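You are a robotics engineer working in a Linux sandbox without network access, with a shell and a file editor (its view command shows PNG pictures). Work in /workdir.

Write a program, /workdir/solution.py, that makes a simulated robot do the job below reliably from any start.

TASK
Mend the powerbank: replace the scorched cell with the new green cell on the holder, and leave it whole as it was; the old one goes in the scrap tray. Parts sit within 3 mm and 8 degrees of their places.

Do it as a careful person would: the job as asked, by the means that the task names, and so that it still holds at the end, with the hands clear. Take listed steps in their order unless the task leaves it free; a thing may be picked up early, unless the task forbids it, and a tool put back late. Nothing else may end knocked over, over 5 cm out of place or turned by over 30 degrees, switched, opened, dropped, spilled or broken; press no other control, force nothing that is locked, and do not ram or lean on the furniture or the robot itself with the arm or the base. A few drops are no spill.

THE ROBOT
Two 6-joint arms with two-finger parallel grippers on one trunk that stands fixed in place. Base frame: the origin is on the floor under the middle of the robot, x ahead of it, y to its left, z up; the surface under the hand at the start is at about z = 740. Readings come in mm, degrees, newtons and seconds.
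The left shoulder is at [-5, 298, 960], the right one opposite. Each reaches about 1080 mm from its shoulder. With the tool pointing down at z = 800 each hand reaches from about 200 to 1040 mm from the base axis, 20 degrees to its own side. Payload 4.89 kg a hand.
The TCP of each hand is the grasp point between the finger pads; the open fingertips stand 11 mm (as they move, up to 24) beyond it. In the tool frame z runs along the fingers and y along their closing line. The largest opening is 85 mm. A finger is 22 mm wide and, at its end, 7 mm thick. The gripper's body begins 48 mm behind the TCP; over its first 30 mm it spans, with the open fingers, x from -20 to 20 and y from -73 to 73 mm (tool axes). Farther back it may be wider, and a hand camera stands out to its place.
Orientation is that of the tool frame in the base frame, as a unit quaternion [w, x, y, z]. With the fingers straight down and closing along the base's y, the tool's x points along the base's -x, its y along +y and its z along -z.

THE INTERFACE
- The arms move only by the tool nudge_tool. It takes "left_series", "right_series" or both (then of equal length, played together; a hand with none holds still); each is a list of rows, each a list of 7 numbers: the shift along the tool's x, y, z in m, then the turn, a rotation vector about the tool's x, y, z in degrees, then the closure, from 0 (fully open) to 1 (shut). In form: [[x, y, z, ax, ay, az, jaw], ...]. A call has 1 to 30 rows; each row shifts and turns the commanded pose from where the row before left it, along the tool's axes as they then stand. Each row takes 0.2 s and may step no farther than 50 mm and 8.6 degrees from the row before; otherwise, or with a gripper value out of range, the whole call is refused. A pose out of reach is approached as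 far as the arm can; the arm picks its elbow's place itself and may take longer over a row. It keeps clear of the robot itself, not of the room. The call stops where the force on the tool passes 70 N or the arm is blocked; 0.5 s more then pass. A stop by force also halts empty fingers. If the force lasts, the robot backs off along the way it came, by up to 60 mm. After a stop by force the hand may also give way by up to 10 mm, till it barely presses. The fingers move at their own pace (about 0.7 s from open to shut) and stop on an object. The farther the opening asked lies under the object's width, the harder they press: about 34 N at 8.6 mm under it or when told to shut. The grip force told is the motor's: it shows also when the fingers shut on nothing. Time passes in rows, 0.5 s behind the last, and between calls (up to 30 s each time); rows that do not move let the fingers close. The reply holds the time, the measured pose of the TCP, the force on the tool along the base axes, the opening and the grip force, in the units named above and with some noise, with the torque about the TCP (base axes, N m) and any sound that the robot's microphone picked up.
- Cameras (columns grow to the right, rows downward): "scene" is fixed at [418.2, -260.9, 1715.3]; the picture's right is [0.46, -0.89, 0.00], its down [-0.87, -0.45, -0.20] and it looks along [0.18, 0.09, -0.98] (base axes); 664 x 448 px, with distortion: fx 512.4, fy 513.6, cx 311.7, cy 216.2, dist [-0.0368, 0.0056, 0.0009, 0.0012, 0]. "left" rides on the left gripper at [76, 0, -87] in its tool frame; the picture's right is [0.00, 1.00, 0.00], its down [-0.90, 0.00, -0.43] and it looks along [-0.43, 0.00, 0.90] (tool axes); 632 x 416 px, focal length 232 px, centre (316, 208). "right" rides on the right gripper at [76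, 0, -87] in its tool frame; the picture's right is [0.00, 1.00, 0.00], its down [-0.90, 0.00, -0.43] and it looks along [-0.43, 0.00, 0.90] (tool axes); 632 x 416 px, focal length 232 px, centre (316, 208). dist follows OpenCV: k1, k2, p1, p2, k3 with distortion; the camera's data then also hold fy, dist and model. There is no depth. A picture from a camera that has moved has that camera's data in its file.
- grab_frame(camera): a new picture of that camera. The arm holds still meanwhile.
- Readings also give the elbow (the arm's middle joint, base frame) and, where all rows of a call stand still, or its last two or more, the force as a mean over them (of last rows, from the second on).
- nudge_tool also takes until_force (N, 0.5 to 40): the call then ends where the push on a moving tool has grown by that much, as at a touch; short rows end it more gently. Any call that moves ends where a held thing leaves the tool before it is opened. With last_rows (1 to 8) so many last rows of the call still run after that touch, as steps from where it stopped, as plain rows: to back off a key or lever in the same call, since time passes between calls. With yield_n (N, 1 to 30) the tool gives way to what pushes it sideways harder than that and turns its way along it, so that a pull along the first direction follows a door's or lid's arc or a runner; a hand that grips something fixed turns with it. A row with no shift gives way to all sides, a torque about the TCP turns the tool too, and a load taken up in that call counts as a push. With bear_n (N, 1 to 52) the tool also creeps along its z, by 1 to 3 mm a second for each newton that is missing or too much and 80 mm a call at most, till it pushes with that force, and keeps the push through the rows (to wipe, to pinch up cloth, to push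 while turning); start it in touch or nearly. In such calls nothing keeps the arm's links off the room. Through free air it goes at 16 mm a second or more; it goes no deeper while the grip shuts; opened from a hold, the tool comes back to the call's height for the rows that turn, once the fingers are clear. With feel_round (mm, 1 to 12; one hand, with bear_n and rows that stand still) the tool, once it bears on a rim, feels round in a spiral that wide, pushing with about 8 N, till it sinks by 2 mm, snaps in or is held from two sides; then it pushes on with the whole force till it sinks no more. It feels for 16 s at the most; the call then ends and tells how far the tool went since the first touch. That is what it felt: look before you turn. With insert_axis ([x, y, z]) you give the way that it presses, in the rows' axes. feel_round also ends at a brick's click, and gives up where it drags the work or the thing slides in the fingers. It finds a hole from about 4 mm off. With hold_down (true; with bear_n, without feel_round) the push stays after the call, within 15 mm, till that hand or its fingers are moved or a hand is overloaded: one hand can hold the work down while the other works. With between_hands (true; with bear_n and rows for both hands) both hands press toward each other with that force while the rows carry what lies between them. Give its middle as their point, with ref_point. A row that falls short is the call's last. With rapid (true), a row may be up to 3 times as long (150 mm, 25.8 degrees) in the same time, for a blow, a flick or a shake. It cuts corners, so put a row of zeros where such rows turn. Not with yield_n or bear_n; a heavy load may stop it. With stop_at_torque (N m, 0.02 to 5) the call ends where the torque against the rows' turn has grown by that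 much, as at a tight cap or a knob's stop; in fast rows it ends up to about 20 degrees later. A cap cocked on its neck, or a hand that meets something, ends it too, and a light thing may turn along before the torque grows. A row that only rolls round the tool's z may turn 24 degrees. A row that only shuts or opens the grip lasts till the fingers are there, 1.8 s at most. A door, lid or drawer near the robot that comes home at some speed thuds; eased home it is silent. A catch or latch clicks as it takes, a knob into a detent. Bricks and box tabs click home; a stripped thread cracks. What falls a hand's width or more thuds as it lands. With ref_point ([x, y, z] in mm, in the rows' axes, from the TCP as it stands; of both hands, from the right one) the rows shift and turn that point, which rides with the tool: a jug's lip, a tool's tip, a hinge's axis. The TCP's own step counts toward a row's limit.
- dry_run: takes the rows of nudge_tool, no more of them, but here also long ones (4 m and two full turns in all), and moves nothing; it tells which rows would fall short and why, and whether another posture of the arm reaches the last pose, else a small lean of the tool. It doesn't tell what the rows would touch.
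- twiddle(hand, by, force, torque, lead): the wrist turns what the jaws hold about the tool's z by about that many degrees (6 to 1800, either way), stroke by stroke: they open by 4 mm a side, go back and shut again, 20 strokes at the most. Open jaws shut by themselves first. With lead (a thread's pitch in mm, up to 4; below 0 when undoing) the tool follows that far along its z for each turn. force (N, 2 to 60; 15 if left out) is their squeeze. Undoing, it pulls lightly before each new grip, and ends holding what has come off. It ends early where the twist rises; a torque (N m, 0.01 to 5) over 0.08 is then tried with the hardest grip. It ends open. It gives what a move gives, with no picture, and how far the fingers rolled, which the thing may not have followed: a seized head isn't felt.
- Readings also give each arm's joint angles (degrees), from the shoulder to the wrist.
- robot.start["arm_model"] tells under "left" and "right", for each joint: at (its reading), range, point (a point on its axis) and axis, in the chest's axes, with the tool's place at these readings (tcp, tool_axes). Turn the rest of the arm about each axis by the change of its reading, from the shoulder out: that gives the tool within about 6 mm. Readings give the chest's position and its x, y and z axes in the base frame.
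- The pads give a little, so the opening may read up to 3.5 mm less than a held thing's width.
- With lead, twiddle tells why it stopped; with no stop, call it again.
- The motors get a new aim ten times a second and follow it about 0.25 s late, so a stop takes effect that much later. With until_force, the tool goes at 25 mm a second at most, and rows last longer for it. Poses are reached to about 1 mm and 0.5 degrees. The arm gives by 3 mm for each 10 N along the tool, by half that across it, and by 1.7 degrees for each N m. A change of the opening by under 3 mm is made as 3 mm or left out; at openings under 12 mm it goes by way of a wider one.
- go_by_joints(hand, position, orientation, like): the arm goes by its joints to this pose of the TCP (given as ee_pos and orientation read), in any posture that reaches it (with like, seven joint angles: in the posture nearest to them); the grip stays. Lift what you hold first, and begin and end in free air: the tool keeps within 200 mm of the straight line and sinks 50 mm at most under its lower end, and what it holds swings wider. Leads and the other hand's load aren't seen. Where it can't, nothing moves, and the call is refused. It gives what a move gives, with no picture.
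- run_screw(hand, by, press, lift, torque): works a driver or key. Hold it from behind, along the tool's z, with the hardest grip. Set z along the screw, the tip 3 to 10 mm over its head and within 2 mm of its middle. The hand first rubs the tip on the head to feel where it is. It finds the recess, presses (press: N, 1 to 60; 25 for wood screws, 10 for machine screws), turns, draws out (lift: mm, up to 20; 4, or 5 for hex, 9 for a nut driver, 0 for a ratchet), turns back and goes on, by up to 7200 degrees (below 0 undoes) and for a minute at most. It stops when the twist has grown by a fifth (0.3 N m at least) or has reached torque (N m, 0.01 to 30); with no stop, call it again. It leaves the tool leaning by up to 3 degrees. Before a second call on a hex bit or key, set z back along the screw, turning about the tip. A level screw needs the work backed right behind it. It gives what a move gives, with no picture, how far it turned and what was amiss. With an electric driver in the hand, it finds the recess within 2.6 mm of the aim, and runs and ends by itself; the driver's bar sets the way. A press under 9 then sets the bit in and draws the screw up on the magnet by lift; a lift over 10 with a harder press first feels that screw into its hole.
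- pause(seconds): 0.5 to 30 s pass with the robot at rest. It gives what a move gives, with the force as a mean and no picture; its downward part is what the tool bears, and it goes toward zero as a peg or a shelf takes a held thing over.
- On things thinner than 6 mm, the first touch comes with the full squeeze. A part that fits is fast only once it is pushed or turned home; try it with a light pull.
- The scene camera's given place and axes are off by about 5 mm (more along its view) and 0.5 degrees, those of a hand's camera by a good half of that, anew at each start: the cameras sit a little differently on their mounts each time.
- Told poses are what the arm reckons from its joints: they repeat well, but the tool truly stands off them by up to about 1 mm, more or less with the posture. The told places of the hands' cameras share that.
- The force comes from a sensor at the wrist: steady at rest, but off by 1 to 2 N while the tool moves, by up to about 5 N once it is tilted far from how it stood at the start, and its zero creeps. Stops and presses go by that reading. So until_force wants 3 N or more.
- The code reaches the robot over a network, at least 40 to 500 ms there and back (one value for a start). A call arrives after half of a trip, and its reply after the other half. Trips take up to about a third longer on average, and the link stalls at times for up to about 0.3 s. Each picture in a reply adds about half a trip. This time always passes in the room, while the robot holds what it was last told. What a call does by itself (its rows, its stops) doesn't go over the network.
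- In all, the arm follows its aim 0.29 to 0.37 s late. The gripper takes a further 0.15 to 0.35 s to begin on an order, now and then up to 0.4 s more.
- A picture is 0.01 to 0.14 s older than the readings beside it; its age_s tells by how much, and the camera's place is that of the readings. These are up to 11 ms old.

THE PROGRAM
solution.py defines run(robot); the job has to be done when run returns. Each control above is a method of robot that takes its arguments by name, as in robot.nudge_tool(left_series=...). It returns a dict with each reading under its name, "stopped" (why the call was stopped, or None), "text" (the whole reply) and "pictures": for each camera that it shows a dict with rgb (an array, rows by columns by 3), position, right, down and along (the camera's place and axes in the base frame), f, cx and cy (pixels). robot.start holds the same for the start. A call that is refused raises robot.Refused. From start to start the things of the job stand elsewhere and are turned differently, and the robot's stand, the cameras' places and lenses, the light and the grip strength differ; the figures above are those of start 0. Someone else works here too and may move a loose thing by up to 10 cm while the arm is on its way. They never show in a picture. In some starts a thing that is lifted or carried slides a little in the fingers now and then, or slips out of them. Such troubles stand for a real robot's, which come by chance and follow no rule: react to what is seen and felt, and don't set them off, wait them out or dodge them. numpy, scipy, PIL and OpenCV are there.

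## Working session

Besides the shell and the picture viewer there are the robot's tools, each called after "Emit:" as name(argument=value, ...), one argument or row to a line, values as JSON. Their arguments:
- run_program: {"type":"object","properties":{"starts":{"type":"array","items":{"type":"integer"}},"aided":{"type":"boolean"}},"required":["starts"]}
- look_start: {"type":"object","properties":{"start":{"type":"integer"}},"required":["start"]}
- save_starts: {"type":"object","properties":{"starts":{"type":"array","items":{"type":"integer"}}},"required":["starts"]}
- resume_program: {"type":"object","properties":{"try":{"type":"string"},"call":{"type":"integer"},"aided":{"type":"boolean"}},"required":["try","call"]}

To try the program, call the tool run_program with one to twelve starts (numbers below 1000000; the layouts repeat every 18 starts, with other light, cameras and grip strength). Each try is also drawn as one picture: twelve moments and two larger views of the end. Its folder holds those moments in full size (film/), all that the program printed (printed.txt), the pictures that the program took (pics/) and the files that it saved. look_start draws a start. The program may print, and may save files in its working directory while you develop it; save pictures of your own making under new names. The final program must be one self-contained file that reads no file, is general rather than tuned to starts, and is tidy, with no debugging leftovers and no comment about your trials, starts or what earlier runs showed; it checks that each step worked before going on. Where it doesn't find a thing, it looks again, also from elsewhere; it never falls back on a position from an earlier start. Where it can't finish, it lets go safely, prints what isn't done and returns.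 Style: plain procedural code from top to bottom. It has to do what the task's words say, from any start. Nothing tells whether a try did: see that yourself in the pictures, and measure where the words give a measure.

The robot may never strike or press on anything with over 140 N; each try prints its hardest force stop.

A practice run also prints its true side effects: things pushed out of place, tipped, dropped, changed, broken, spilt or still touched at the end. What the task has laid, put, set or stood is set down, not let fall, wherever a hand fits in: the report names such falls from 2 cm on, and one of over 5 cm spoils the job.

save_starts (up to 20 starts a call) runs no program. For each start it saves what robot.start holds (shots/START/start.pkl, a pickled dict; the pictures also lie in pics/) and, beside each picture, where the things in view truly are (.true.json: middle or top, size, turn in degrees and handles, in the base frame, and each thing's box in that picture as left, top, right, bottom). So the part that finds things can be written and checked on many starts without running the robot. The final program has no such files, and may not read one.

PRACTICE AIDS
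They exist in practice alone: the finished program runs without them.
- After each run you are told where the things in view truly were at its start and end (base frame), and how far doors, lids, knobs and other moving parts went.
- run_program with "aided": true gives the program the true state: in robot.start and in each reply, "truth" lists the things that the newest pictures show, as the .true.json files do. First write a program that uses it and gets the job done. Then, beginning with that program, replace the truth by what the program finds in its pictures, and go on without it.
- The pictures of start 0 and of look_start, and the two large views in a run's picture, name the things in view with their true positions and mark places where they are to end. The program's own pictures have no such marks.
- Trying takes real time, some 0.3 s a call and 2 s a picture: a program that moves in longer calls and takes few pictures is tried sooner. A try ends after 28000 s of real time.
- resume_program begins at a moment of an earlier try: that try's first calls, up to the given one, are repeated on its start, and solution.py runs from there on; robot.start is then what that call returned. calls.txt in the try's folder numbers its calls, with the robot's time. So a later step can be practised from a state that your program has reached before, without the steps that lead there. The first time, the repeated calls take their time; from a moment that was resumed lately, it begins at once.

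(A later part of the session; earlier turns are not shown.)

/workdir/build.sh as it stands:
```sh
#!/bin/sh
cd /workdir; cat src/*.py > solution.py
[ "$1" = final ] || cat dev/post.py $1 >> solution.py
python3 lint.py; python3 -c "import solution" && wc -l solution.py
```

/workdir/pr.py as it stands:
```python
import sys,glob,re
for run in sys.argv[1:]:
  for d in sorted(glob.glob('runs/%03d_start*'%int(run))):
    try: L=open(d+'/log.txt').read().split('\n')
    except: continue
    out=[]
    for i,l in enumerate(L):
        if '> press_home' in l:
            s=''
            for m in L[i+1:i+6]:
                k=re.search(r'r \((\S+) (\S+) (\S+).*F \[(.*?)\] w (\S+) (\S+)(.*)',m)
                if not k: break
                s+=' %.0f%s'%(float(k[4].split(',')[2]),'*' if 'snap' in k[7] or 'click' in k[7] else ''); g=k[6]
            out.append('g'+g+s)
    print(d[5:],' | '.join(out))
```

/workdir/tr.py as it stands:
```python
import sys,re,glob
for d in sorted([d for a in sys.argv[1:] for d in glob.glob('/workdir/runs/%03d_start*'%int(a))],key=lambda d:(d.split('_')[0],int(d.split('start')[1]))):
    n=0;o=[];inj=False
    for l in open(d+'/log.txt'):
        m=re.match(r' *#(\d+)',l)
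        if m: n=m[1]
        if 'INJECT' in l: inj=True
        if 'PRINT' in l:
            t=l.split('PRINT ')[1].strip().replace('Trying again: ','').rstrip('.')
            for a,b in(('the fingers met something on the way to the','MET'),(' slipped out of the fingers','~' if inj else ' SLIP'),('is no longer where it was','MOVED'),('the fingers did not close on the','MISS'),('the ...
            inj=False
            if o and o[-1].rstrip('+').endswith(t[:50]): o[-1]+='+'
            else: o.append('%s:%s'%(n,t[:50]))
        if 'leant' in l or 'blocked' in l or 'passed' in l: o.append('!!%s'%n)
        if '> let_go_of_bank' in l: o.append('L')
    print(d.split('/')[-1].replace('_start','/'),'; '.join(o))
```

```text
truly, parts that move: brown mailer right inner wall turns from 90 (shut) to 0 (open) degrees: 0 at the start, 0 to 0 on the way, 0 at the end; brown mailer right wall top turns from 90 (shut) to 0 (open) degrees: 0 at the start, 0 to 0 on the way, 0 at the end; brown mailer right front ear turns from 90 (shut) to 0 (open) degrees: -0 at the start, -0 to -0 on the way, -0 at the end; brown mailer right outer wall turns from 90 (shut) to 0 (open) degrees: -0 at the start, -0 to -0 on the way, -0 at the end; brown mailer right back ear turns from 90 (shut) to 0 (open) degrees: -0 at the start, -0 to -0 on the way, -0 at the end; brown mailer front wall turns from 90 (shut) to 0 (open) degrees: 0 at the start, 0 to 0 on the way, 0 at the end; brown mailer left front ear turns from 90 (shut) to 0 (open) degrees: -0 at the start, -0 to -0 on the way, -0 at the end; brown mailer right lid wing turns from 90 (shut) to 0 (open) degrees: 0 at the start, 0 to 0 on the way, 0 at the end
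[186] The powerbank is mended.

start 3607: the program ran to its end; ended at 328 s after 226 calls; force stops 0; side effects: none; picture: runs/034_start3607/film.png
truly, at the start (base frame, mm): powerbank middle [576.0, -111.0, 755.0], turned -157.0 degrees; green cell middle [417.0, -186.0, 749.0], turned -98.0 degrees; powerbank lid middle [560.0, -118.0, 758.0], turned -157.0 degrees; scrap tray top [663.0, -376.0, 743.0], turned 99.0 degrees; holder middle [473.0, -365.0, 747.0], turned -72.0 degrees; orange cable box middle [625.0, 140.0, 749.0], turned -96.0 degrees; black charger box middle [505.0, 140.0, 753.0], turned -96.0 degrees; scrap tray middle [663.0, -376.0, 754.0], turned -81.0 degrees; brown mailer right inner wall middle [515.0, 241.0, 741.0], turned to 0.0 degrees (shut 90.0, open 0.0); brown mailer right wall top middle [515.0, 275.0, 741.0], turned to 0.0 degrees (shut 90.0, open 0.0); brown mailer right back ear middle [604.0, 319.0, 741.0], turned to -0.0 degrees (shut 90.0, open 0.0); brown mailer right outer wall middle [515.0, 310.0, 741.0], turned to -0.0 degrees (shut 90.0, open 0.0); brown mailer right lid wing middle [695.0, 330.0, 741.0], turned to 0.0 degrees (shut 90.0, open 0.0); powerbank leaflet middle [852.0, -181.0, 873.0], turned -87.0 degrees; brown mailer right front ear middle [426.0, 319.0, 741.0], turned to -0.0 degrees (shut 90.0, open 0.0); brown mailer back wall middle [606.0, 440.0, 741.0], turned to -0.0 degrees (shut 90.0, open 0.0)
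truly, at the end (base frame, mm): powerbank middle [575.0, -111.0, 755.0], turned -157.0 degrees; powerbank lid middle [559.0, -118.0, 758.0], turned -157.0 degrees; scorched cell middle [661.0, -375.0, 753.0], turned -126.0 degrees; scrap tray top [663.0, -376.0, 743.0], turned 99.0 degrees; brown mailer right inner wall middle [515.0, 241.0, 741.0], turned to 0.0 degrees (shut 90.0, open 0.0); black charger box middle [505.0, 140.0, 753.0], turned -96.0 degrees; brown mailer right wall top middle [515.0, 275.0, 741.0], turned to 0.0 degrees (shut 90.0, open 0.0); powerbank leaflet middle [852.0, -181.0, 873.0], turned -87.0 degrees; brown mailer right outer wall middle [515.0, 310.0, 741.0], turned to -0.0 degrees (shut 90.0, open 0.0); scrap tray middle [663.0, -376.0, 754.0], turned -81.0 degrees; holder middle [473.0, -365.0, 747.0], turned -72.0 degrees; brown mailer right back ear middle [604.0, 319.0, 741.0], turned to -0.0 degrees (shut 90.0, open 0.0); orange cable box middle [625.0, 140.0, 749.0], turned -96.0 degrees; brown mailer middle [515.0, 440.0, 741.0], turned -90.0 degrees; brown mailer right lid wing middle [695.0, 330.0, 741.0], turned to 0.0 degrees (shut 90.0, open 0.0); brown mailer back wall middle [606.0, 440.0, 741.0], turned to -0.0 degrees (shut 90.0, open 0.0)
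truly, parts that move: brown mailer right inner wall turns from 90 (shut) to 0 (open) degrees: 0 at the start, 0 to 0 on the way, 0 at the end; brown mailer right wall top turns from 90 (shut) to 0 (open) degrees: 0 at the start, 0 to 0 on the way, 0 at the end; brown mailer right back ear turns from 90 (shut) to 0 (open) degrees: -0 at the start, -0 to -0 on the way, -0 at the end; brown mailer right outer wall turns from 90 (shut) to 0 (open) degrees: -0 at the start, -0 to -0 on the way, -0 at the end; brown mailer right lid wing turns from 90 (shut) to 0 (open) degrees: 0 at the start, 0 to 0 on the way, 0 at the end; brown mailer right front ear turns from 90 (shut) to 0 (open) degrees: -0 at the start, -0 to -0 on the way, -0 at the end; brown mailer back wall turns from 90 (shut) to 0 (open) degrees: -0 at the start, -0 to -0 on the way, -0 at the end; brown mailer front wall turns from 90 (shut) to 0 (open) degrees: 0 at the start, 0 to 0 on the way, 0 at the end
[225] The powerbank is mended.

start 3608: the program ran to its end; ended at 427 s after 226 calls; force stops 0; side effects: none; picture: runs/034_start3608/film.png
truly, at the start (base frame, mm): powerbank middle [804.0, -223.0, 755.0], turned -117.0 degrees; green cell middle [624.0, -152.0, 749.0], turned -81.0 degrees; powerbank lid middle [796.0, -238.0, 758.0], turned -117.0 degrees; scrap tray top [789.0, -405.0, 743.0], turned 77.0 degrees; black charger box middle [655.0, 90.0, 753.0], turned -96.0 degrees; brown mailer right inner wall middle [665.0, 191.0, 741.0], turned to 0.0 degrees (shut 90.0, open 0.0); brown mailer right wall top middle [665.0, 225.0, 741.0], turned to 0.0 degrees (shut 90.0, open 0.0); holder middle [596.0, -401.0, 747.0], turned -67.0 degrees; brown mailer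 right front ear middle [576.0, 269.0, 741.0], turned to -0.0 degrees (shut 90.0, open 0.0); orange cable box middle [775.0, 90.0, 749.0], turned -96.0 degrees; brown mailer right outer wall middle [665.0, 260.0, 741.0], turned to -0.0 degrees (shut 90.0, open 0.0); brown mailer right back ear middle [754.0, 269.0, 741.0], turned to -0.0 degrees (shut 90.0, open 0.0)
truly, at the end (base frame, mm): powerbank middle [804.0, -224.0, 755.0], turned -117.0 degrees; powerbank lid middle [796.0, -239.0, 758.0], turned -117.0 degrees; scorched cell middle [786.0, -405.0, 753.0], turned -103.0 degrees; scrap tray top [789.0, -405.0, 743.0], turned 77.0 degrees; scrap tray middle [789.0, -405.0, 754.0], turned -103.0 degrees; powerbank leaflet middle [1026.0, -171.0, 873.0], turned -76.0 degrees; brown mailer right front ear middle [576.0, 269.0, 741.0], turned to -0.0 degrees (shut 90.0, open 0.0); holder middle [596.0, -401.0, 747.0], turned -67.0 degrees; brown mailer front wall middle [575.0, 390.0, 741.0], turned to 0.0 degrees (shut 90.0, open 0.0); brown mailer right wall top middle [665.0, 225.0, 741.0], turned to 0.0 degrees (shut 90.0, open 0.0); brown mailer right outer wall middle [665.0, 260.0, 741.0], turned to -0.0 degrees (shut 90.0, open 0.0); brown mailer right inner wall middle [665.0, 191.0, 741.0], turned to 0.0 degrees (shut 90.0, open 0.0); black charger box middle [655.0, 90.0, 753.0], turned -96.0 degrees; brown mailer middle [665.0, 390.0, 741.0], turned -90.0 degrees; orange cable box middle [775.0, 90.0, 749.0], turned -96.0 degrees; brown mailer right back ear middle [754.0, 269.0, 741.0], turned to -0.0 degrees (shut 90.0, open 0.0)
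truly, parts that move: brown mailer right inner wall turns from 90 (shut) to 0 (open) degrees: 0 at the start, 0 to 0 on the way, 0 at the end; brown mailer right wall top turns from 90 (shut) to 0 (open) degrees: 0 at the start, 0 to 0 on the way, 0 at the end; brown mailer right front ear turns from 90 (shut) to 0 (open) degrees: -0 at the start, -0 to -0 on the way, -0 at the end; brown mailer right outer wall turns from 90 (shut) to 0 (open) degrees: -0 at the start, -0 to -0 on the way, -0 at the end; brown mailer right back ear turns from 90 (shut) to 0 (open) degrees: -0 at the start, -0 to -0 on the way, -0 at the end; brown mailer front wall turns from 90 (shut) to 0 (open) degrees: 0 at the start, 0 to 0 on the way, 0 at the end; brown mailer left front ear turns from 90 (shut) to 0 (open) degrees: -0 at the start, -0 to -0 on the way, -0 at the end; brown mailer back wall turns from 90 (shut) to 0 (open) degrees: -0 at the start, -0 to -0 on the way, -0 at the end
[225] The powerbank is mended.

start 3609: the program ran to its end; ended at 370 s after 222 calls; force stops 0; side effects: none; picture: runs/034_start3609/film.png
truly, at the start (base frame, mm): powerbank middle [604.0, -125.0, 755.0], turned -91.0 degrees; green cell middle [747.0, -172.0, 749.0], turned 15.0 degrees; powerbank lid middle [604.0, -142.0, 758.0], turned -91.0 degrees; scrap tray top [763.0, -364.0, 743.0], turned 89.0 degrees; holder middle [584.0, -366.0, 747.0], turned -111.0 degrees; scrap tray middle [763.0, -364.0, 754.0], turned -91.0 degrees; black charger box middle [605.0, 140.0, 753.0], turned -96.0 degrees; brown mailer right inner wall middle [615.0, 241.0, 741.0], turned to 0.0 degrees (shut 90.0, open 0.0); orange cable box middle [725.0, 140.0, 749.0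], turned -96.0 degrees; brown mailer right wall top middle [615.0, 275.0, 741.0], turned to 0.0 degrees (shut 90.0, open 0.0); brown mailer right front ear middle [526.0, 319.0, 741.0], turned to -0.0 degrees (shut 90.0, open 0.0); brown mailer right outer wall middle [615.0, 310.0, 741.0], turned to -0.0 degrees (shut 90.0, open 0.0); brown mailer right back ear middle [704.0, 319.0, 741.0], turned to -0.0 degrees (shut 90.0, open 0.0)
truly, at the end (base frame, mm): powerbank middle [605.0, -126.0, 755.0], turned -91.0 degrees; powerbank lid middle [604.0, -143.0, 758.0], turned -91.0 degrees; scorched cell middle [764.0, -364.0, 753.0], turned -91.0 degrees; scrap tray top [763.0, -364.0, 743.0], turned 89.0 degrees; holder middle [584.0, -366.0, 747.0], turned -111.0 degrees; scrap tray middle [763.0, -364.0, 754.0], turned -91.0 degrees; black charger box middle [605.0, 140.0, 753.0], turned -96.0 degrees; orange cable box middle [725.0, 140.0, 749.0], turned -96.0 degrees; powerbank leaflet middle [987.0, -167.0, 873.0], turned -97.0 degrees
truly, parts that move: brown mailer right inner wall turns from 90 (shut) to 0 (open) degrees: 0 at the start, 0 to 0 on the way, 0 at the end; brown mailer right wall top turns from 90 (shut) to 0 (open) degrees: 0 at the start, 0 to 0 on the way, 0 at the end; brown mailer right front ear turns from 90 (shut) to 0 (open) degrees: -0 at the start, -0 to -0 on the way, -0 at the end; brown mailer right outer wall turns from 90 (shut) to 0 (open) degrees: -0 at the start, -0 to -0 on the way, -0 at the end; brown mailer right back ear turns from 90 (shut) to 0 (open) degrees: -0 at the start, -0 to -0 on the way, -0 at the end; brown mailer front wall turns from 90 (shut) to 0 (open) degrees: 0 at the start, 0 to 0 on the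 way, 0 at the end; brown mailer back wall turns from 90 (shut) to 0 (open) degrees: -0 at the start, -0 to -0 on the way, -0 at the end; brown mailer right lid wing turns from 90 (shut) to 0 (open) degrees: 0 at the start, 0 to 0 on the way, 0 at the end
[221] The powerbank is mended.

start 3610: the program ran to its end; ended at 371 s after 225 calls; force stops 0; side effects: none; picture: runs/034_start3610/film.png
truly, at the start (base frame, mm): powerbank middle [837.0, -12.0, 755.0], turned -27.0 degrees; green cell middle [637.0, -313.0, 749.0], turned -156.0 degrees; powerbank lid middle [852.0, -20.0, 758.0], turned -27.0 degrees; scrap tray top [755.0, -179.0, 743.0], turned 97.0 degrees; holder middle [725.0, -398.0, 747.0], turned -103.0 degrees; scrap tray middle [755.0, -179.0, 754.0], turned -83.0 degrees; black charger box middle [705.0, 140.0, 753.0], turned -96.0 degrees; brown mailer right inner wall middle [715.0, 241.0, 741.0], turned to 0.0 degrees (shut 90.0, open 0.0); brown mailer right wall top middle [715.0, 275.0, 741.0], turned to 0.0 degrees (shut 90.0, open 0.0); brown mailer right front ear middle [626.0, 319.0, 741.0], turned to -0.0 degrees (shut 90.0, open 0.0); brown mailer right outer wall middle [715.0, 310.0, 741.0], turned to -0.0 degrees (shut 90.0, open 0.0); orange cable box middle [825.0, 140.0, 749.0], turned -96.0 degrees; brown mailer right back ear middle [804.0, 319.0, 741.0], turned to -0.0 degrees (shut 90.0, open 0.0); brown mailer front wall middle [625.0, 440.0, 741.0], turned to 0.0 degrees (shut 90.0, open 0.0); brown mailer middle [715.0, 440.0, 741.0], turned -90.0 degrees; brown mailer right lid wing middle [895.0, 330.0, 741.0], turned to 0.0 degrees (shut 90.0, open 0.0)
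truly, at the end (base frame, mm): powerbank middle [837.0, -13.0, 755.0], turned -27.0 degrees; powerbank lid middle [852.0, -21.0, 758.0], turned -27.0 degrees; scorched cell middle [753.0, -184.0, 753.0], turned -38.0 degrees; scrap tray top [755.0, -179.0, 743.0], turned 97.0 degrees; scrap tray middle [755.0, -179.0, 754.0], turned -83.0 degrees; orange cable box middle [825.0, 140.0, 749.0], turned -96.0 degrees; black charger box middle [705.0, 140.0, 753.0], turned -96.0 degrees; powerbank leaflet middle [1091.0, -211.0, 873.0], turned -104.0 degrees; brown mailer right inner wall middle [715.0, 241.0, 741.0], turned to 0.0 degrees (shut 90.0, open 0.0); holder middle [725.0, -398.0, 747.0], turned -103.0 degrees; brown mailer right lid wing middle [895.0, 330.0, 741.0], turned to 0.0 degrees (shut 90.0, open 0.0)
truly, parts that move: brown mailer right inner wall turns from 90 (shut) to 0 (open) degrees: 0 at the start, 0 to 0 on the way, 0 at the end; brown mailer right wall top turns from 90 (shut) to 0 (open) degrees: 0 at the start, 0 to 0 on the way, 0 at the end; brown mailer right front ear turns from 90 (shut) to 0 (open) degrees: -0 at the start, -0 to -0 on the way, -0 at the end; brown mailer right outer wall turns from 90 (shut) to 0 (open) degrees: -0 at the start, -0 to -0 on the way, -0 at the end; brown mailer right back ear turns from 90 (shut) to 0 (open) degrees: -0 at the start, -0 to -0 on the way, -0 at the end; brown mailer front wall turns from 90 (shut) to 0 (open) degrees: 0 at the start, 0 to 0 on the way, 0 at the end; brown mailer right lid wing turns from 90 (shut) to 0 (open) degrees: 0 at the start, 0 to 0 on the way, 0 at the end; brown mailer back wall turns from 90 (shut) to 0 (open) degrees: -0 at the start, -0 to -0 on the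 way, -0 at the end
[224] The powerbank is mended.

start 3611: the program ran to its end; ended at 304 s after 192 calls; force stops 0; side effects: none; picture: runs/034_start3611/film.png
truly, at the start (base frame, mm): powerbank middle [756.0, -106.0, 755.0], turned -75.0 degrees; green cell middle [599.0, -301.0, 752.0], turned 166.0 degrees; powerbank lid middle [761.0, -123.0, 758.0], turned -75.0 degrees; scrap tray top [606.0, -195.0, 743.0], turned -103.0 degrees; black charger box middle [605.0, 140.0, 753.0], turned -96.0 degrees; holder middle [639.0, -350.0, 747.0], turned -56.0 degrees; brown mailer right inner wall middle [615.0, 241.0, 741.0], turned to 0.0 degrees (shut 90.0, open 0.0); orange cable box middle [725.0, 140.0, 749.0], turned -96.0 degrees; brown mailer right wall top middle [615.0, 275.0, 741.0], turned to 0.0 degrees (shut 90.0, open 0.0); scrap tray middle [606.0, -195.0, 754.0], turned 77.0 degrees; brown mailer right outer wall middle [615.0, 310.0, 741.0], turned to -0.0 degrees (shut 90.0, open 0.0); brown mailer right front ear middle [526.0, 319.0, 741.0], turned to -0.0 degrees (shut 90.0, open 0.0); brown mailer right back ear middle [704.0, 319.0, 741.0], turned to -0.0 degrees (shut 90.0, open 0.0)
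truly, at the end (base frame, mm): powerbank middle [756.0, -106.0, 755.0], turned -75.0 degrees; powerbank lid middle [760.0, -123.0, 758.0], turned -75.0 degrees; scorched cell middle [606.0, -194.0, 753.0], turned -58.0 degrees; scrap tray top [606.0, -195.0, 743.0], turned -103.0 degrees; powerbank leaflet middle [974.0, -139.0, 873.0], turned -76.0 degrees; scrap tray middle [606.0, -195.0, 754.0], turned 77.0 degrees; brown mailer right front ear middle [526.0, 319.0, 741.0], turned to -0.0 degrees (shut 90.0, open 0.0); black charger box middle [605.0, 140.0, 753.0], turned -96.0 degrees; brown mailer right inner wall middle [615.0, 241.0, 741.0], turned to 0.0 degrees (shut 90.0, open 0.0); holder middle [639.0, -350.0, 747.0], turned -56.0 degrees; brown mailer right wall top middle [615.0, 275.0, 741.0], turned to 0.0 degrees (shut 90.0, open 0.0); brown mailer right outer wall middle [615.0, 310.0, 741.0], turned to -0.0 degrees (shut 90.0, open 0.0); orange cable box middle [725.0, 140.0, 749.0], turned -96.0 degrees; brown mailer front wall middle [525.0, 440.0, 741.0], turned to 0.0 degrees (shut 90.0, open 0.0); brown mailer right back ear middle [704.0, 319.0, 741.0], turned to -0.0 degrees (shut 90.0, open 0.0); brown mailer middle [615.0, 440.0, 741.0], turned -90.0 degrees
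truly, parts that move: brown mailer right inner wall turns from 90 (shut) to 0 (open) degrees: 0 at the start, 0 to 0 on the way, 0 at the end; brown mailer right wall top turns from 90 (shut) to 0 (open) degrees: 0 at the start, 0 to 0 on the way, 0 at the end; brown mailer right outer wall turns from 90 (shut) to 0 (open) degrees: -0 at the start, -0 to -0 on the way, -0 at the end; brown mailer right front ear turns from 90 (shut) to 0 (open) degrees: -0 at the start, -0 to -0 on the way, -0 at the end; brown mailer right back ear turns from 90 (shut) to 0 (open) degrees: -0 at the start, -0 to -0 on the way, -0 at the end; brown mailer front wall turns from 90 (shut) to 0 (open) degrees: 0 at the start, 0 to 0 on the way, 0 at the end; brown mailer back wall turns from 90 (shut) to 0 (open) degrees: -0 at the start, -0 to -0 on the way, -0 at the end; brown mailer right lid wing turns from 90 (shut) to 0 (open) degrees: 0 at the start, 0 to 0 on the way, 0 at the end
[191] The powerbank is mended.
```

```bash
cd /workdir && ./build.sh final && wc -l solution.py && grep -n -E "open\(|pickle|truth|imwrite|save|json" solution.py; python3 tr.py 34 | head -60; python3 -c "import ast;ast.parse(open('solution.py').read())"; python3 -m pyflakes solution.py 2>&1 | head
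```

```text
1559 solution.py
1559 solution.py
722:def travel_open(goal):
806:        travel_open(goal)
1066:    travel_open(at_height(before, max(height_of(before), headroom())))
1293:    travel_open(state["bank"] @ WATCH)
034/3600 L; L; 187:OK; L
034/3601 L; L; 256:OK; L
034/3602 L; L; 186:OK; L
034/3603 L; L; 202:OK; L
034/3604 L; L; 241:OK; L
034/3605 L; L; 202:OK; L
034/3606 L; L; 186:OK; L
034/3607 L; L; 225:OK; L
034/3608 L; L; 225:OK; L
034/3609 L; 105:new cell SLIP; 117:new cell MOVED; L; 221:OK; L
034/3610 L; L; 224:OK; L
034/3611 L; L; 191:OK; L
python3.13: No module named pyflakes
```

```bash
cd /workdir && python3 pr.py 34 | head -70; diff -r src bak/src_d && echo same
```

```text
034_start3600 g42.9 10 24* 5 | g42.8 16* 15 30 8
034_start3601 g30.8 8 21* 8 | g30.8 14* 20 9
034_start3602 g42.2 15 24* 9 | g42.7 16 24* 8
034_start3603 g26.0 15* 20 8 | g25.3 18* 21 3
034_start3604 g38.9 15 22* 11 | g38.6 12* 17 20 10
034_start3605 g40.0 10 23* 5 | g41.3 15* 21 7
034_start3606 g24.4 14 22* 10 | g24.4 14 22* 11
034_start3607 g38.7 16* 20 23 8 | g38.7 16* 21 9
034_start3608 g30.8 8* 14 20 8 | g30.7 13* 18 23 8
034_start3609 g44.9 10 22* 8 | g44.3 12* 22 7
034_start3610 g31.2 13 20* 11 | g31.5 12 22* 12
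034_start3611 g40.0 14 17* 22 9 | g39.5 14 25* 6
same
```

Emit:
run_program(
  starts=[3612,3613,3614,3615,3616,3617,3618,3619,3620,3621,3622,3623],
)

```text
start 3612: the program ran to its end; ended at 416 s after 224 calls; force stops 0; side effects: none; picture: runs/035_start3612/film.png
truly, at the start (base frame, mm): powerbank middle [651.0, -98.0, 755.0], turned -154.0 degrees; green cell middle [656.0, -387.0, 749.0], turned -163.0 degrees; powerbank lid middle [635.0, -105.0, 758.0], turned -154.0 degrees; scrap tray top [771.0, -301.0, 743.0], turned -91.0 degrees; black charger box middle [655.0, 140.0, 753.0], turned -96.0 degrees; orange cable box middle [775.0, 140.0, 749.0], turned -96.0 degrees; brown mailer right inner wall middle [665.0, 241.0, 741.0], turned to 0.0 degrees (shut 90.0, open 0.0); brown mailer right wall top middle [665.0, 275.0, 741.0], turned to 0.0 degrees (shut 90.0, open 0.0); brown mailer right outer wall middle [665.0, 310.0, 741.0], turned to -0.0 degrees (shut 90.0, open 0.0); brown mailer right front ear middle [576.0, 319.0, 741.0], turned to -0.0 degrees (shut 90.0, open 0.0); brown mailer right back ear middle [754.0, 319.0, 741.0], turned to -0.0 degrees (shut 90.0, open 0.0); holder middle [641.0, -289.0, 747.0], turned -86.0 degrees; scrap tray middle [771.0, -301.0, 754.0], turned 89.0 degrees; brown mailer right lid wing middle [845.0, 330.0, 741.0], turned to 0.0 degrees (shut 90.0, open 0.0); brown mailer middle [665.0, 440.0, 741.0], turned -90.0 degrees; brown mailer front wall middle [575.0, 440.0, 741.0], turned to 0.0 degrees (shut 90.0, open 0.0)
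truly, at the end (base frame, mm): powerbank middle [650.0, -98.0, 755.0], turned -154.0 degrees; powerbank lid middle [635.0, -105.0, 758.0], turned -154.0 degrees; scorched cell middle [767.0, -298.0, 753.0], turned -137.0 degrees; scrap tray top [771.0, -301.0, 743.0], turned -91.0 degrees; holder middle [641.0, -289.0, 747.0], turned -86.0 degrees; scrap tray middle [771.0, -301.0, 754.0], turned 89.0 degrees; brown mailer right front ear middle [576.0, 319.0, 741.0], turned to -0.0 degrees (shut 90.0, open 0.0); black charger box middle [655.0, 140.0, 753.0], turned -96.0 degrees; brown mailer right inner wall middle [665.0, 241.0, 741.0], turned to 0.0 degrees (shut 90.0, open 0.0); powerbank leaflet middle [983.0, -106.0, 873.0], turned -85.0 degrees; brown mailer right wall top middle [665.0, 275.0, 741.0], turned to 0.0 degrees (shut 90.0, open 0.0); orange cable box middle [775.0, 140.0, 749.0], turned -96.0 degrees; brown mailer right outer wall middle [665.0, 310.0, 741.0], turned to -0.0 degrees (shut 90.0, open 0.0); brown mailer front wall middle [575.0, 440.0, 741.0], turned to 0.0 degrees (shut 90.0, open 0.0); brown mailer middle [665.0, 440.0, 741.0], turned -90.0 degrees; brown mailer right back ear middle [754.0, 319.0, 741.0], turned to -0.0 degrees (shut 90.0, open 0.0)
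truly, parts that move: brown mailer right inner wall turns from 90 (shut) to 0 (open) degrees: 0 at the start, 0 to 0 on the way, 0 at the end; brown mailer right wall top turns from 90 (shut) to 0 (open) degrees: 0 at the start, 0 to 0 on the way, 0 at the end; brown mailer right outer wall turns from 90 (shut) to 0 (open) degrees: -0 at the start, -0 to -0 on the way, -0 at the end; brown mailer right front ear turns from 90 (shut) to 0 (open) degrees: -0 at the start, -0 to -0 on the way, -0 at the end; brown mailer right back ear turns from 90 (shut) to 0 (open) degrees: -0 at the start, -0 to -0 on the way, -0 at the end; brown mailer right lid wing turns from 90 (shut) to 0 (open) degrees: 0 at the start, 0 to 0 on the way, 0 at the end; brown mailer front wall turns from 90 (shut) to 0 (open) degrees: 0 at the start, 0 to 0 on the way, 0 at the end; brown mailer left front ear turns from 90 (shut) to 0 (open) degrees: -0 at the start, -0 to -0 on the way, -0 at the end
The powerbank is mended.

start 3613: the program ran to its end; ended at 343 s after 221 calls; force stops 0; side effects: none; picture: runs/035_start3613/film.png
truly, at the start (base frame, mm): powerbank middle [799.0, -95.0, 755.0], turned -111.0 degrees; green cell middle [730.0, -280.0, 749.0], turned -91.0 degrees; powerbank lid middle [793.0, -111.0, 758.0], turned -111.0 degrees; scrap tray top [626.0, -118.0, 743.0], turned 61.0 degrees; holder middle [624.0, -381.0, 747.0], turned -57.0 degrees; black charger box middle [655.0, 140.0, 753.0], turned -96.0 degrees; brown mailer right inner wall middle [665.0, 241.0, 741.0], turned to 0.0 degrees (shut 90.0, open 0.0); brown mailer right front ear middle [576.0, 319.0, 741.0], turned to -0.0 degrees (shut 90.0, open 0.0); brown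 mailer right wall top middle [665.0, 275.0, 741.0], turned to 0.0 degrees (shut 90.0, open 0.0); brown mailer right outer wall middle [665.0, 310.0, 741.0], turned to -0.0 degrees (shut 90.0, open 0.0); orange cable box middle [775.0, 140.0, 749.0], turned -96.0 degrees; scrap tray middle [626.0, -118.0, 754.0], turned -119.0 degrees; brown mailer right back ear middle [754.0, 319.0, 741.0], turned to -0.0 degrees (shut 90.0, open 0.0); brown mailer front wall middle [575.0, 440.0, 741.0], turned to 0.0 degrees (shut 90.0, open 0.0); brown mailer middle [665.0, 440.0, 741.0], turned -90.0 degrees
truly, at the end (base frame, mm): powerbank middle [800.0, -94.0, 755.0], turned -111.0 degrees; powerbank lid middle [794.0, -110.0, 758.0], turned -111.0 degrees; scorched cell middle [626.0, -118.0, 753.0], turned -119.0 degrees; scrap tray top [626.0, -118.0, 743.0], turned 61.0 degrees; scrap tray middle [626.0, -118.0, 754.0], turned -119.0 degrees; powerbank leaflet middle [1054.0, -232.0, 873.0], turned -94.0 degrees; orange cable box middle [775.0, 140.0, 749.0], turned -96.0 degrees; black charger box middle [655.0, 140.0, 753.0], turned -96.0 degrees; holder middle [624.0, -381.0, 747.0], turned -57.0 degrees
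truly, parts that move: brown mailer right inner wall turns from 90 (shut) to 0 (open) degrees: 0 at the start, 0 to 0 on the way, 0 at the end; brown mailer right front ear turns from 90 (shut) to 0 (open) degrees: -0 at the start, -0 to -0 on the way, -0 at the end; brown mailer right wall top turns from 90 (shut) to 0 (open) degrees: 0 at the start, 0 to 0 on the way, 0 at the end; brown mailer right outer wall turns from 90 (shut) to 0 (open) degrees: -0 at the start, -0 to -0 on the way, -0 at the end; brown mailer right back ear turns from 90 (shut) to 0 (open) degrees: -0 at the start, -0 to -0 on the way, -0 at the end; brown mailer front wall turns from 90 (shut) to 0 (open) degrees: 0 at the start, 0 to 0 on the way, 0 at the end; brown mailer left front ear turns from 90 (shut) to 0 (open) degrees: -0 at the start, -0 to -0 on the way, -0 at the end; brown mailer right lid wing turns from 90 (shut) to 0 (open) degrees: 0 at the start, 0 to 0 on the way, 0 at the end
The powerbank is mended.

start 3614: the program ran to its end; ended at 273 s after 191 calls; force stops 0; side effects: none; picture: runs/035_start3614/film.png
truly, at the start (base frame, mm): powerbank middle [591.0, -86.0, 755.0], turned -128.0 degrees; green cell middle [547.0, -286.0, 749.0], turned 58.0 degrees; powerbank lid middle [580.0, -99.0, 758.0], turned -128.0 degrees; scrap tray top [771.0, -132.0, 743.0], turned 16.0 degrees; black charger box middle [605.0, 140.0, 753.0], turned -96.0 degrees; brown mailer right inner wall middle [615.0, 241.0, 741.0], turned to 0.0 degrees (shut 90.0, open 0.0); orange cable box middle [725.0, 140.0, 749.0], turned -96.0 degrees; brown mailer right wall top middle [615.0, 275.0, 741.0], turned to 0.0 degrees (shut 90.0, open 0.0); holder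 middle [662.0, -342.0, 747.0], turned -84.0 degrees; brown mailer right outer wall middle [615.0, 310.0, 741.0], turned to -0.0 degrees (shut 90.0, open 0.0); brown mailer right back ear middle [704.0, 319.0, 741.0], turned to -0.0 degrees (shut 90.0, open 0.0); brown mailer right front ear middle [526.0, 319.0, 741.0], turned to -0.0 degrees (shut 90.0, open 0.0); brown mailer right lid wing middle [795.0, 330.0, 741.0], turned to 0.0 degrees (shut 90.0, open 0.0); brown mailer middle [615.0, 440.0, 741.0], turned -90.0 degrees; brown mailer back wall middle [706.0, 440.0, 741.0], turned to -0.0 degrees (shut 90.0, open 0.0); brown mailer front wall middle [525.0, 440.0, 741.0], turned to 0.0 degrees (shut 90.0, open 0.0)
truly, at the end (base frame, mm): powerbank middle [590.0, -86.0, 755.0], turned -127.0 degrees; powerbank lid middle [580.0, -99.0, 758.0], turned -128.0 degrees; scorched cell middle [770.0, -131.0, 753.0], turned -119.0 degrees; scrap tray top [771.0, -132.0, 743.0], turned 16.0 degrees; scrap tray middle [771.0, -132.0, 754.0], turned -164.0 degrees; brown mailer right front ear middle [526.0, 319.0, 741.0], turned to -0.0 degrees (shut 90.0, open 0.0); holder middle [662.0, -342.0, 747.0], turned -84.0 degrees; black charger box middle [605.0, 140.0, 753.0], turned -96.0 degrees; brown mailer right inner wall middle [615.0, 241.0, 741.0], turned to 0.0 degrees (shut 90.0, open 0.0); brown mailer right wall top middle [615.0, 275.0, 741.0], turned to 0.0 degrees (shut 90.0, open 0.0); brown mailer right outer wall middle [615.0, 310.0, 741.0], turned to -0.0 degrees (shut 90.0, open 0.0); orange cable box middle [725.0, 140.0, 749.0], turned -96.0 degrees; brown mailer front wall middle [525.0, 440.0, 741.0], turned to 0.0 degrees (shut 90.0, open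 0.0); brown mailer right back ear middle [704.0, 319.0, 741.0], turned to -0.0 degrees (shut 90.0, open 0.0); brown mailer middle [615.0, 440.0, 741.0], turned -90.0 degrees; brown mailer back wall middle [706.0, 440.0, 741.0], turned to -0.0 degrees (shut 90.0, open 0.0)
truly, parts that move: brown mailer right inner wall turns from 90 (shut) to 0 (open) degrees: 0 at the start, 0 to 0 on the way, 0 at the end; brown mailer right wall top turns from 90 (shut) to 0 (open) degrees: 0 at the start, 0 to 0 on the way, 0 at the end; brown mailer right outer wall turns from 90 (shut) to 0 (open) degrees: -0 at the start, -0 to -0 on the way, -0 at the end; brown mailer right back ear turns from 90 (shut) to 0 (open) degrees: -0 at the start, -0 to -0 on the way, -0 at the end; brown mailer right front ear turns from 90 (shut) to 0 (open) degrees: -0 at the start, -0 to -0 on the way, -0 at the end; brown mailer right lid wing turns from 90 (shut) to 0 (open) degrees: 0 at the start, 0 to 0 on the way, 0 at the end; brown mailer back wall turns from 90 (shut) to 0 (open) degrees: -0 at the start, -0 to -0 on the way, -0 at the end; brown mailer front wall turns from 90 (shut) to 0 (open) degrees: 0 at the start, 0 to 0 on the way, 0 at the end
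The powerbank is mended.

start 3615: the program ran to its end; ended at 357 s after 212 calls; force stops 0; side effects: none; picture: runs/035_start3615/film.png
truly, at the start (base frame, mm): powerbank middle [534.0, -103.0, 755.0], turned -114.0 degrees; green cell middle [434.0, -43.0, 749.0], turned 61.0 degrees; powerbank lid middle [527.0, -118.0, 758.0], turned -114.0 degrees; scrap tray top [535.0, -256.0, 743.0], turned 90.0 degrees; orange cable box middle [525.0, 140.0, 749.0], turned -96.0 degrees; scrap tray middle [535.0, -256.0, 754.0], turned -90.0 degrees; black charger box middle [405.0, 140.0, 753.0], turned -96.0 degrees; holder middle [365.0, -234.0, 747.0], turned -123.0 degrees; powerbank leaflet middle [780.0, -180.0, 873.0], turned -77.0 degrees; brown mailer right lid wing middle [595.0, 330.0, 741.0], turned to 0.0 degrees (shut 90.0, open 0.0); brown mailer right inner wall middle [415.0, 241.0, 741.0], turned to 0.0 degrees (shut 90.0, open 0.0); brown mailer right back ear middle [504.0, 319.0, 741.0], turned to -0.0 degrees (shut 90.0, open 0.0); brown mailer right wall top middle [415.0, 275.0, 741.0], turned to 0.0 degrees (shut 90.0, open 0.0); brown mailer right outer wall middle [415.0, 310.0, 741.0], turned to -0.0 degrees (shut 90.0, open 0.0)
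truly, at the end (base frame, mm): powerbank middle [534.0, -103.0, 755.0], turned -114.0 degrees; powerbank lid middle [527.0, -118.0, 758.0], turned -114.0 degrees; scorched cell middle [536.0, -257.0, 753.0], turned -135.0 degrees; scrap tray top [535.0, -256.0, 743.0], turned 90.0 degrees; scrap tray middle [535.0, -256.0, 754.0], turned -90.0 degrees; powerbank leaflet middle [780.0, -180.0, 873.0], turned -77.0 degrees; holder middle [365.0, -234.0, 747.0], turned -123.0 degrees; black charger box middle [405.0, 140.0, 753.0], turned -96.0 degrees; orange cable box middle [525.0, 140.0, 749.0], turned -96.0 degrees; brown mailer right back ear middle [504.0, 319.0, 741.0], turned to -0.0 degrees (shut 90.0, open 0.0); brown mailer right lid wing middle [595.0, 330.0, 741.0], turned to 0.0 degrees (shut 90.0, open 0.0); brown mailer back wall middle [506.0, 440.0, 741.0], turned to -0.0 degrees (shut 90.0, open 0.0); brown mailer lid middle [594.0, 440.0, 741.0], turned to -0.0 degrees (shut 90.0, open 0.0); brown mailer tuck flap middle [680.0, 440.0, 741.0], turned to 0.0 degrees (shut 90.0, open 0.0); mailer leaflet middle [839.0, 440.0, 873.0], turned -90.0 degrees
truly, parts that move: brown mailer right lid wing turns from 90 (shut) to 0 (open) degrees: 0 at the start, 0 to 0 on the way, 0 at the end; brown mailer right inner wall turns from 90 (shut) to 0 (open) degrees: 0 at the start, 0 to 0 on the way, 0 at the end; brown mailer right back ear turns from 90 (shut) to 0 (open) degrees: -0 at the start, -0 to -0 on the way, -0 at the end; brown mailer right wall top turns from 90 (shut) to 0 (open) degrees: 0 at the start, 0 to 0 on the way, 0 at the end; brown mailer right outer wall turns from 90 (shut) to 0 (open) degrees: -0 at the start, -0 to -0 on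 the way, -0 at the end; brown mailer back wall turns from 90 (shut) to 0 (open) degrees: -0 at the start, -0 to -0 on the way, -0 at the end; brown mailer lid turns from 90 (shut) to 0 (open) degrees: -0 at the start, -0 to -0 on the way, -0 at the end; brown mailer tuck flap turns from 90 (shut) to 0 (open) degrees: 0 at the start, 0 to 0 on the way, 0 at the end
The powerbank is mended.

start 3616: the program ran to its end; ended at 320 s after 221 calls; force stops 0; side effects: none; picture: runs/035_start3616/film.png
truly, at the start (base frame, mm): powerbank middle [710.0, -166.0, 755.0], turned -109.0 degrees; green cell middle [715.0, -414.0, 749.0], turned -144.0 degrees; powerbank lid middle [704.0, -182.0, 758.0], turned -109.0 degrees; scrap tray top [513.0, -226.0, 743.0], turned 149.0 degrees; orange cable box middle [675.0, 40.0, 749.0], turned -96.0 degrees; black charger box middle [555.0, 40.0, 753.0], turned -96.0 degrees; brown mailer right inner wall middle [565.0, 141.0, 741.0], turned to 0.0 degrees (shut 90.0, open 0.0); brown mailer right wall top middle [565.0, 175.0, 741.0], turned to 0.0 degrees (shut 90.0, open 0.0); brown mailer right back ear middle [654.0, 219.0, 741.0], turned to -0.0 degrees (shut 90.0, open 0.0); brown mailer right outer wall middle [565.0, 210.0, 741.0], turned to -0.0 degrees (shut 90.0, open 0.0); brown mailer right lid wing middle [745.0, 230.0, 741.0], turned to 0.0 degrees (shut 90.0, open 0.0); brown mailer right front ear middle [476.0, 219.0, 741.0], turned to -0.0 degrees (shut 90.0, open 0.0); holder middle [488.0, -428.0, 747.0], turned -108.0 degrees; brown mailer back wall middle [656.0, 340.0, 741.0], turned to -0.0 degrees (shut 90.0, open 0.0); brown mailer middle [565.0, 340.0, 741.0], turned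 -90.0 degrees; brown mailer lid middle [744.0, 340.0, 741.0], turned to -0.0 degrees (shut 90.0, open 0.0)
truly, at the end (base frame, mm): powerbank middle [710.0, -166.0, 755.0], turned -110.0 degrees; powerbank lid middle [705.0, -182.0, 758.0], turned -110.0 degrees; scorched cell middle [514.0, -226.0, 753.0], turned -120.0 degrees; scrap tray top [513.0, -226.0, 743.0], turned 149.0 degrees; powerbank leaflet middle [874.0, -295.0, 873.0], turned -90.0 degrees; brown mailer right front ear middle [476.0, 219.0, 741.0], turned to -0.0 degrees (shut 90.0, open 0.0); scrap tray middle [513.0, -226.0, 754.0], turned -31.0 degrees; brown mailer right outer wall middle [565.0, 210.0, 741.0], turned to -0.0 degrees (shut 90.0, open 0.0); brown mailer right wall top middle [565.0, 175.0, 741.0], turned to 0.0 degrees (shut 90.0, open 0.0); brown mailer front wall middle [475.0, 340.0, 741.0], turned to 0.0 degrees (shut 90.0, open 0.0); brown mailer right inner wall middle [565.0, 141.0, 741.0], turned to 0.0 degrees (shut 90.0, open 0.0); orange cable box middle [675.0, 40.0, 749.0], turned -96.0 degrees; brown mailer middle [565.0, 340.0, 741.0], turned -90.0 degrees; brown mailer right back ear middle [654.0, 219.0, 741.0], turned to -0.0 degrees (shut 90.0, open 0.0); black charger box middle [555.0, 40.0, 753.0], turned -96.0 degrees; brown mailer back wall middle [656.0, 340.0, 741.0], turned to -0.0 degrees (shut 90.0, open 0.0)
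truly, parts that move: brown mailer right inner wall turns from 90 (shut) to 0 (open) degrees: 0 at the start, 0 to 0 on the way, 0 at the end; brown mailer right wall top turns from 90 (shut) to 0 (open) degrees: 0 at the start, 0 to 0 on the way, 0 at the end; brown mailer right back ear turns from 90 (shut) to 0 (open) degrees: -0 at the start, -0 to -0 on the way, -0 at the end; brown mailer right outer wall turns from 90 (shut) to 0 (open) degrees: -0 at the start, -0 to -0 on the way, -0 at the end; brown mailer right lid wing turns from 90 (shut) to 0 (open) degrees: 0 at the start, 0 to 0 on the way, 0 at the end; brown mailer right front ear turns from 90 (shut) to 0 (open) degrees: -0 at the start, -0 to -0 on the way, -0 at the end; brown mailer back wall turns from 90 (shut) to 0 (open) degrees: -0 at the start, -0 to -0 on the way, -0 at the end; brown mailer lid turns from 90 (shut) to 0 (open) degrees: -0 at the start, -0 to -0 on the way, -0 at the end
The powerbank is mended.

start 3617: the program ran to its end; ended at 288 s after 188 calls; force stops 0; side effects: none; picture: runs/035_start3617/film.png
truly, at the start (base frame, mm): powerbank middle [550.0, -159.0, 755.0], turned -79.0 degrees; green cell middle [615.0, -446.0, 749.0], turned -145.0 degrees; powerbank lid middle [554.0, -175.0, 758.0], turned -79.0 degrees; scrap tray top [725.0, -201.0, 743.0], turned 161.0 degrees; holder middle [534.0, -317.0, 747.0], turned -94.0 degrees; black charger box middle [605.0, 140.0, 753.0], turned -96.0 degrees; orange cable box middle [725.0, 140.0, 749.0], turned -96.0 degrees; brown mailer right inner wall middle [615.0, 241.0, 741.0], turned to 0.0 degrees (shut 90.0, open 0.0); brown mailer right wall top middle [615.0, 275.0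, 741.0], turned to 0.0 degrees (shut 90.0, open 0.0); scrap tray middle [725.0, -201.0, 754.0], turned -19.0 degrees; brown mailer right outer wall middle [615.0, 310.0, 741.0], turned to -0.0 degrees (shut 90.0, open 0.0); brown mailer right front ear middle [526.0, 319.0, 741.0], turned to -0.0 degrees (shut 90.0, open 0.0); brown mailer right back ear middle [704.0, 319.0, 741.0], turned to -0.0 degrees (shut 90.0, open 0.0)
truly, at the end (base frame, mm): powerbank middle [553.0, -160.0, 755.0], turned -79.0 degrees; powerbank lid middle [556.0, -176.0, 758.0], turned -79.0 degrees; scorched cell middle [726.0, -201.0, 753.0], turned -64.0 degrees; scrap tray top [725.0, -201.0, 743.0], turned 161.0 degrees; holder middle [534.0, -317.0, 747.0], turned -94.0 degrees; scrap tray middle [725.0, -201.0, 754.0], turned -19.0 degrees; black charger box middle [605.0, 140.0, 753.0], turned -96.0 degrees; orange cable box middle [725.0, 140.0, 749.0], turned -96.0 degrees
truly, parts that move: brown mailer right inner wall turns from 90 (shut) to 0 (open) degrees: 0 at the start, 0 to 0 on the way, 0 at the end; brown mailer right wall top turns from 90 (shut) to 0 (open) degrees: 0 at the start, 0 to 0 on the way, 0 at the end; brown mailer right outer wall turns from 90 (shut) to 0 (open) degrees: -0 at the start, -0 to -0 on the way, -0 at the end; brown mailer right front ear turns from 90 (shut) to 0 (open) degrees: -0 at the start, -0 to -0 on the way, -0 at the end; brown mailer right back ear turns from 90 (shut) to 0 (open) degrees: -0 at the start, -0 to -0 on the way, -0 at the end; brown mailer front wall turns from 90 (shut) to 0 (open) degrees: 0 at the start, 0 to 0 on the way, 0 at the end; brown mailer back wall turns from 90 (shut) to 0 (open) degrees: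 -0 at the start, -0 to -0 on the way, -0 at the end; brown mailer right lid wing turns from 90 (shut) to 0 (open) degrees: 0 at the start, 0 to 0 on the way, 0 at the end
The powerbank is mended.

start 3618: the program ran to its end; ended at 296 s after 188 calls; force stops 0; side effects: none; picture: runs/035_start3618/film.png
truly, at the start (base frame, mm): powerbank middle [500.0, -126.0, 755.0], turned -74.0 degrees; green cell middle [661.0, -405.0, 749.0], turned 96.0 degrees; powerbank lid middle [504.0, -142.0, 758.0], turned -74.0 degrees; scrap tray top [697.0, -275.0, 743.0], turned -178.0 degrees; orange cable box middle [625.0, 140.0, 749.0], turned -96.0 degrees; black charger box middle [505.0, 140.0, 753.0], turned -96.0 degrees; holder middle [507.0, -272.0, 747.0], turned -93.0 degrees; brown mailer right inner wall middle [515.0, 241.0, 741.0], turned to 0.0 degrees (shut 90.0, open 0.0); brown mailer right wall top middle [515.0, 275.0, 741.0], turned to 0.0 degrees (shut 90.0, open 0.0); brown mailer right back ear middle [604.0, 319.0, 741.0], turned to -0.0 degrees (shut 90.0, open 0.0); brown mailer right lid wing middle [695.0, 330.0, 741.0], turned to 0.0 degrees (shut 90.0, open 0.0); brown mailer right outer wall middle [515.0, 310.0, 741.0], turned to -0.0 degrees (shut 90.0, open 0.0); powerbank leaflet middle [921.0, -211.0, 873.0], turned -88.0 degrees; scrap tray middle [697.0, -275.0, 754.0], turned 2.0 degrees
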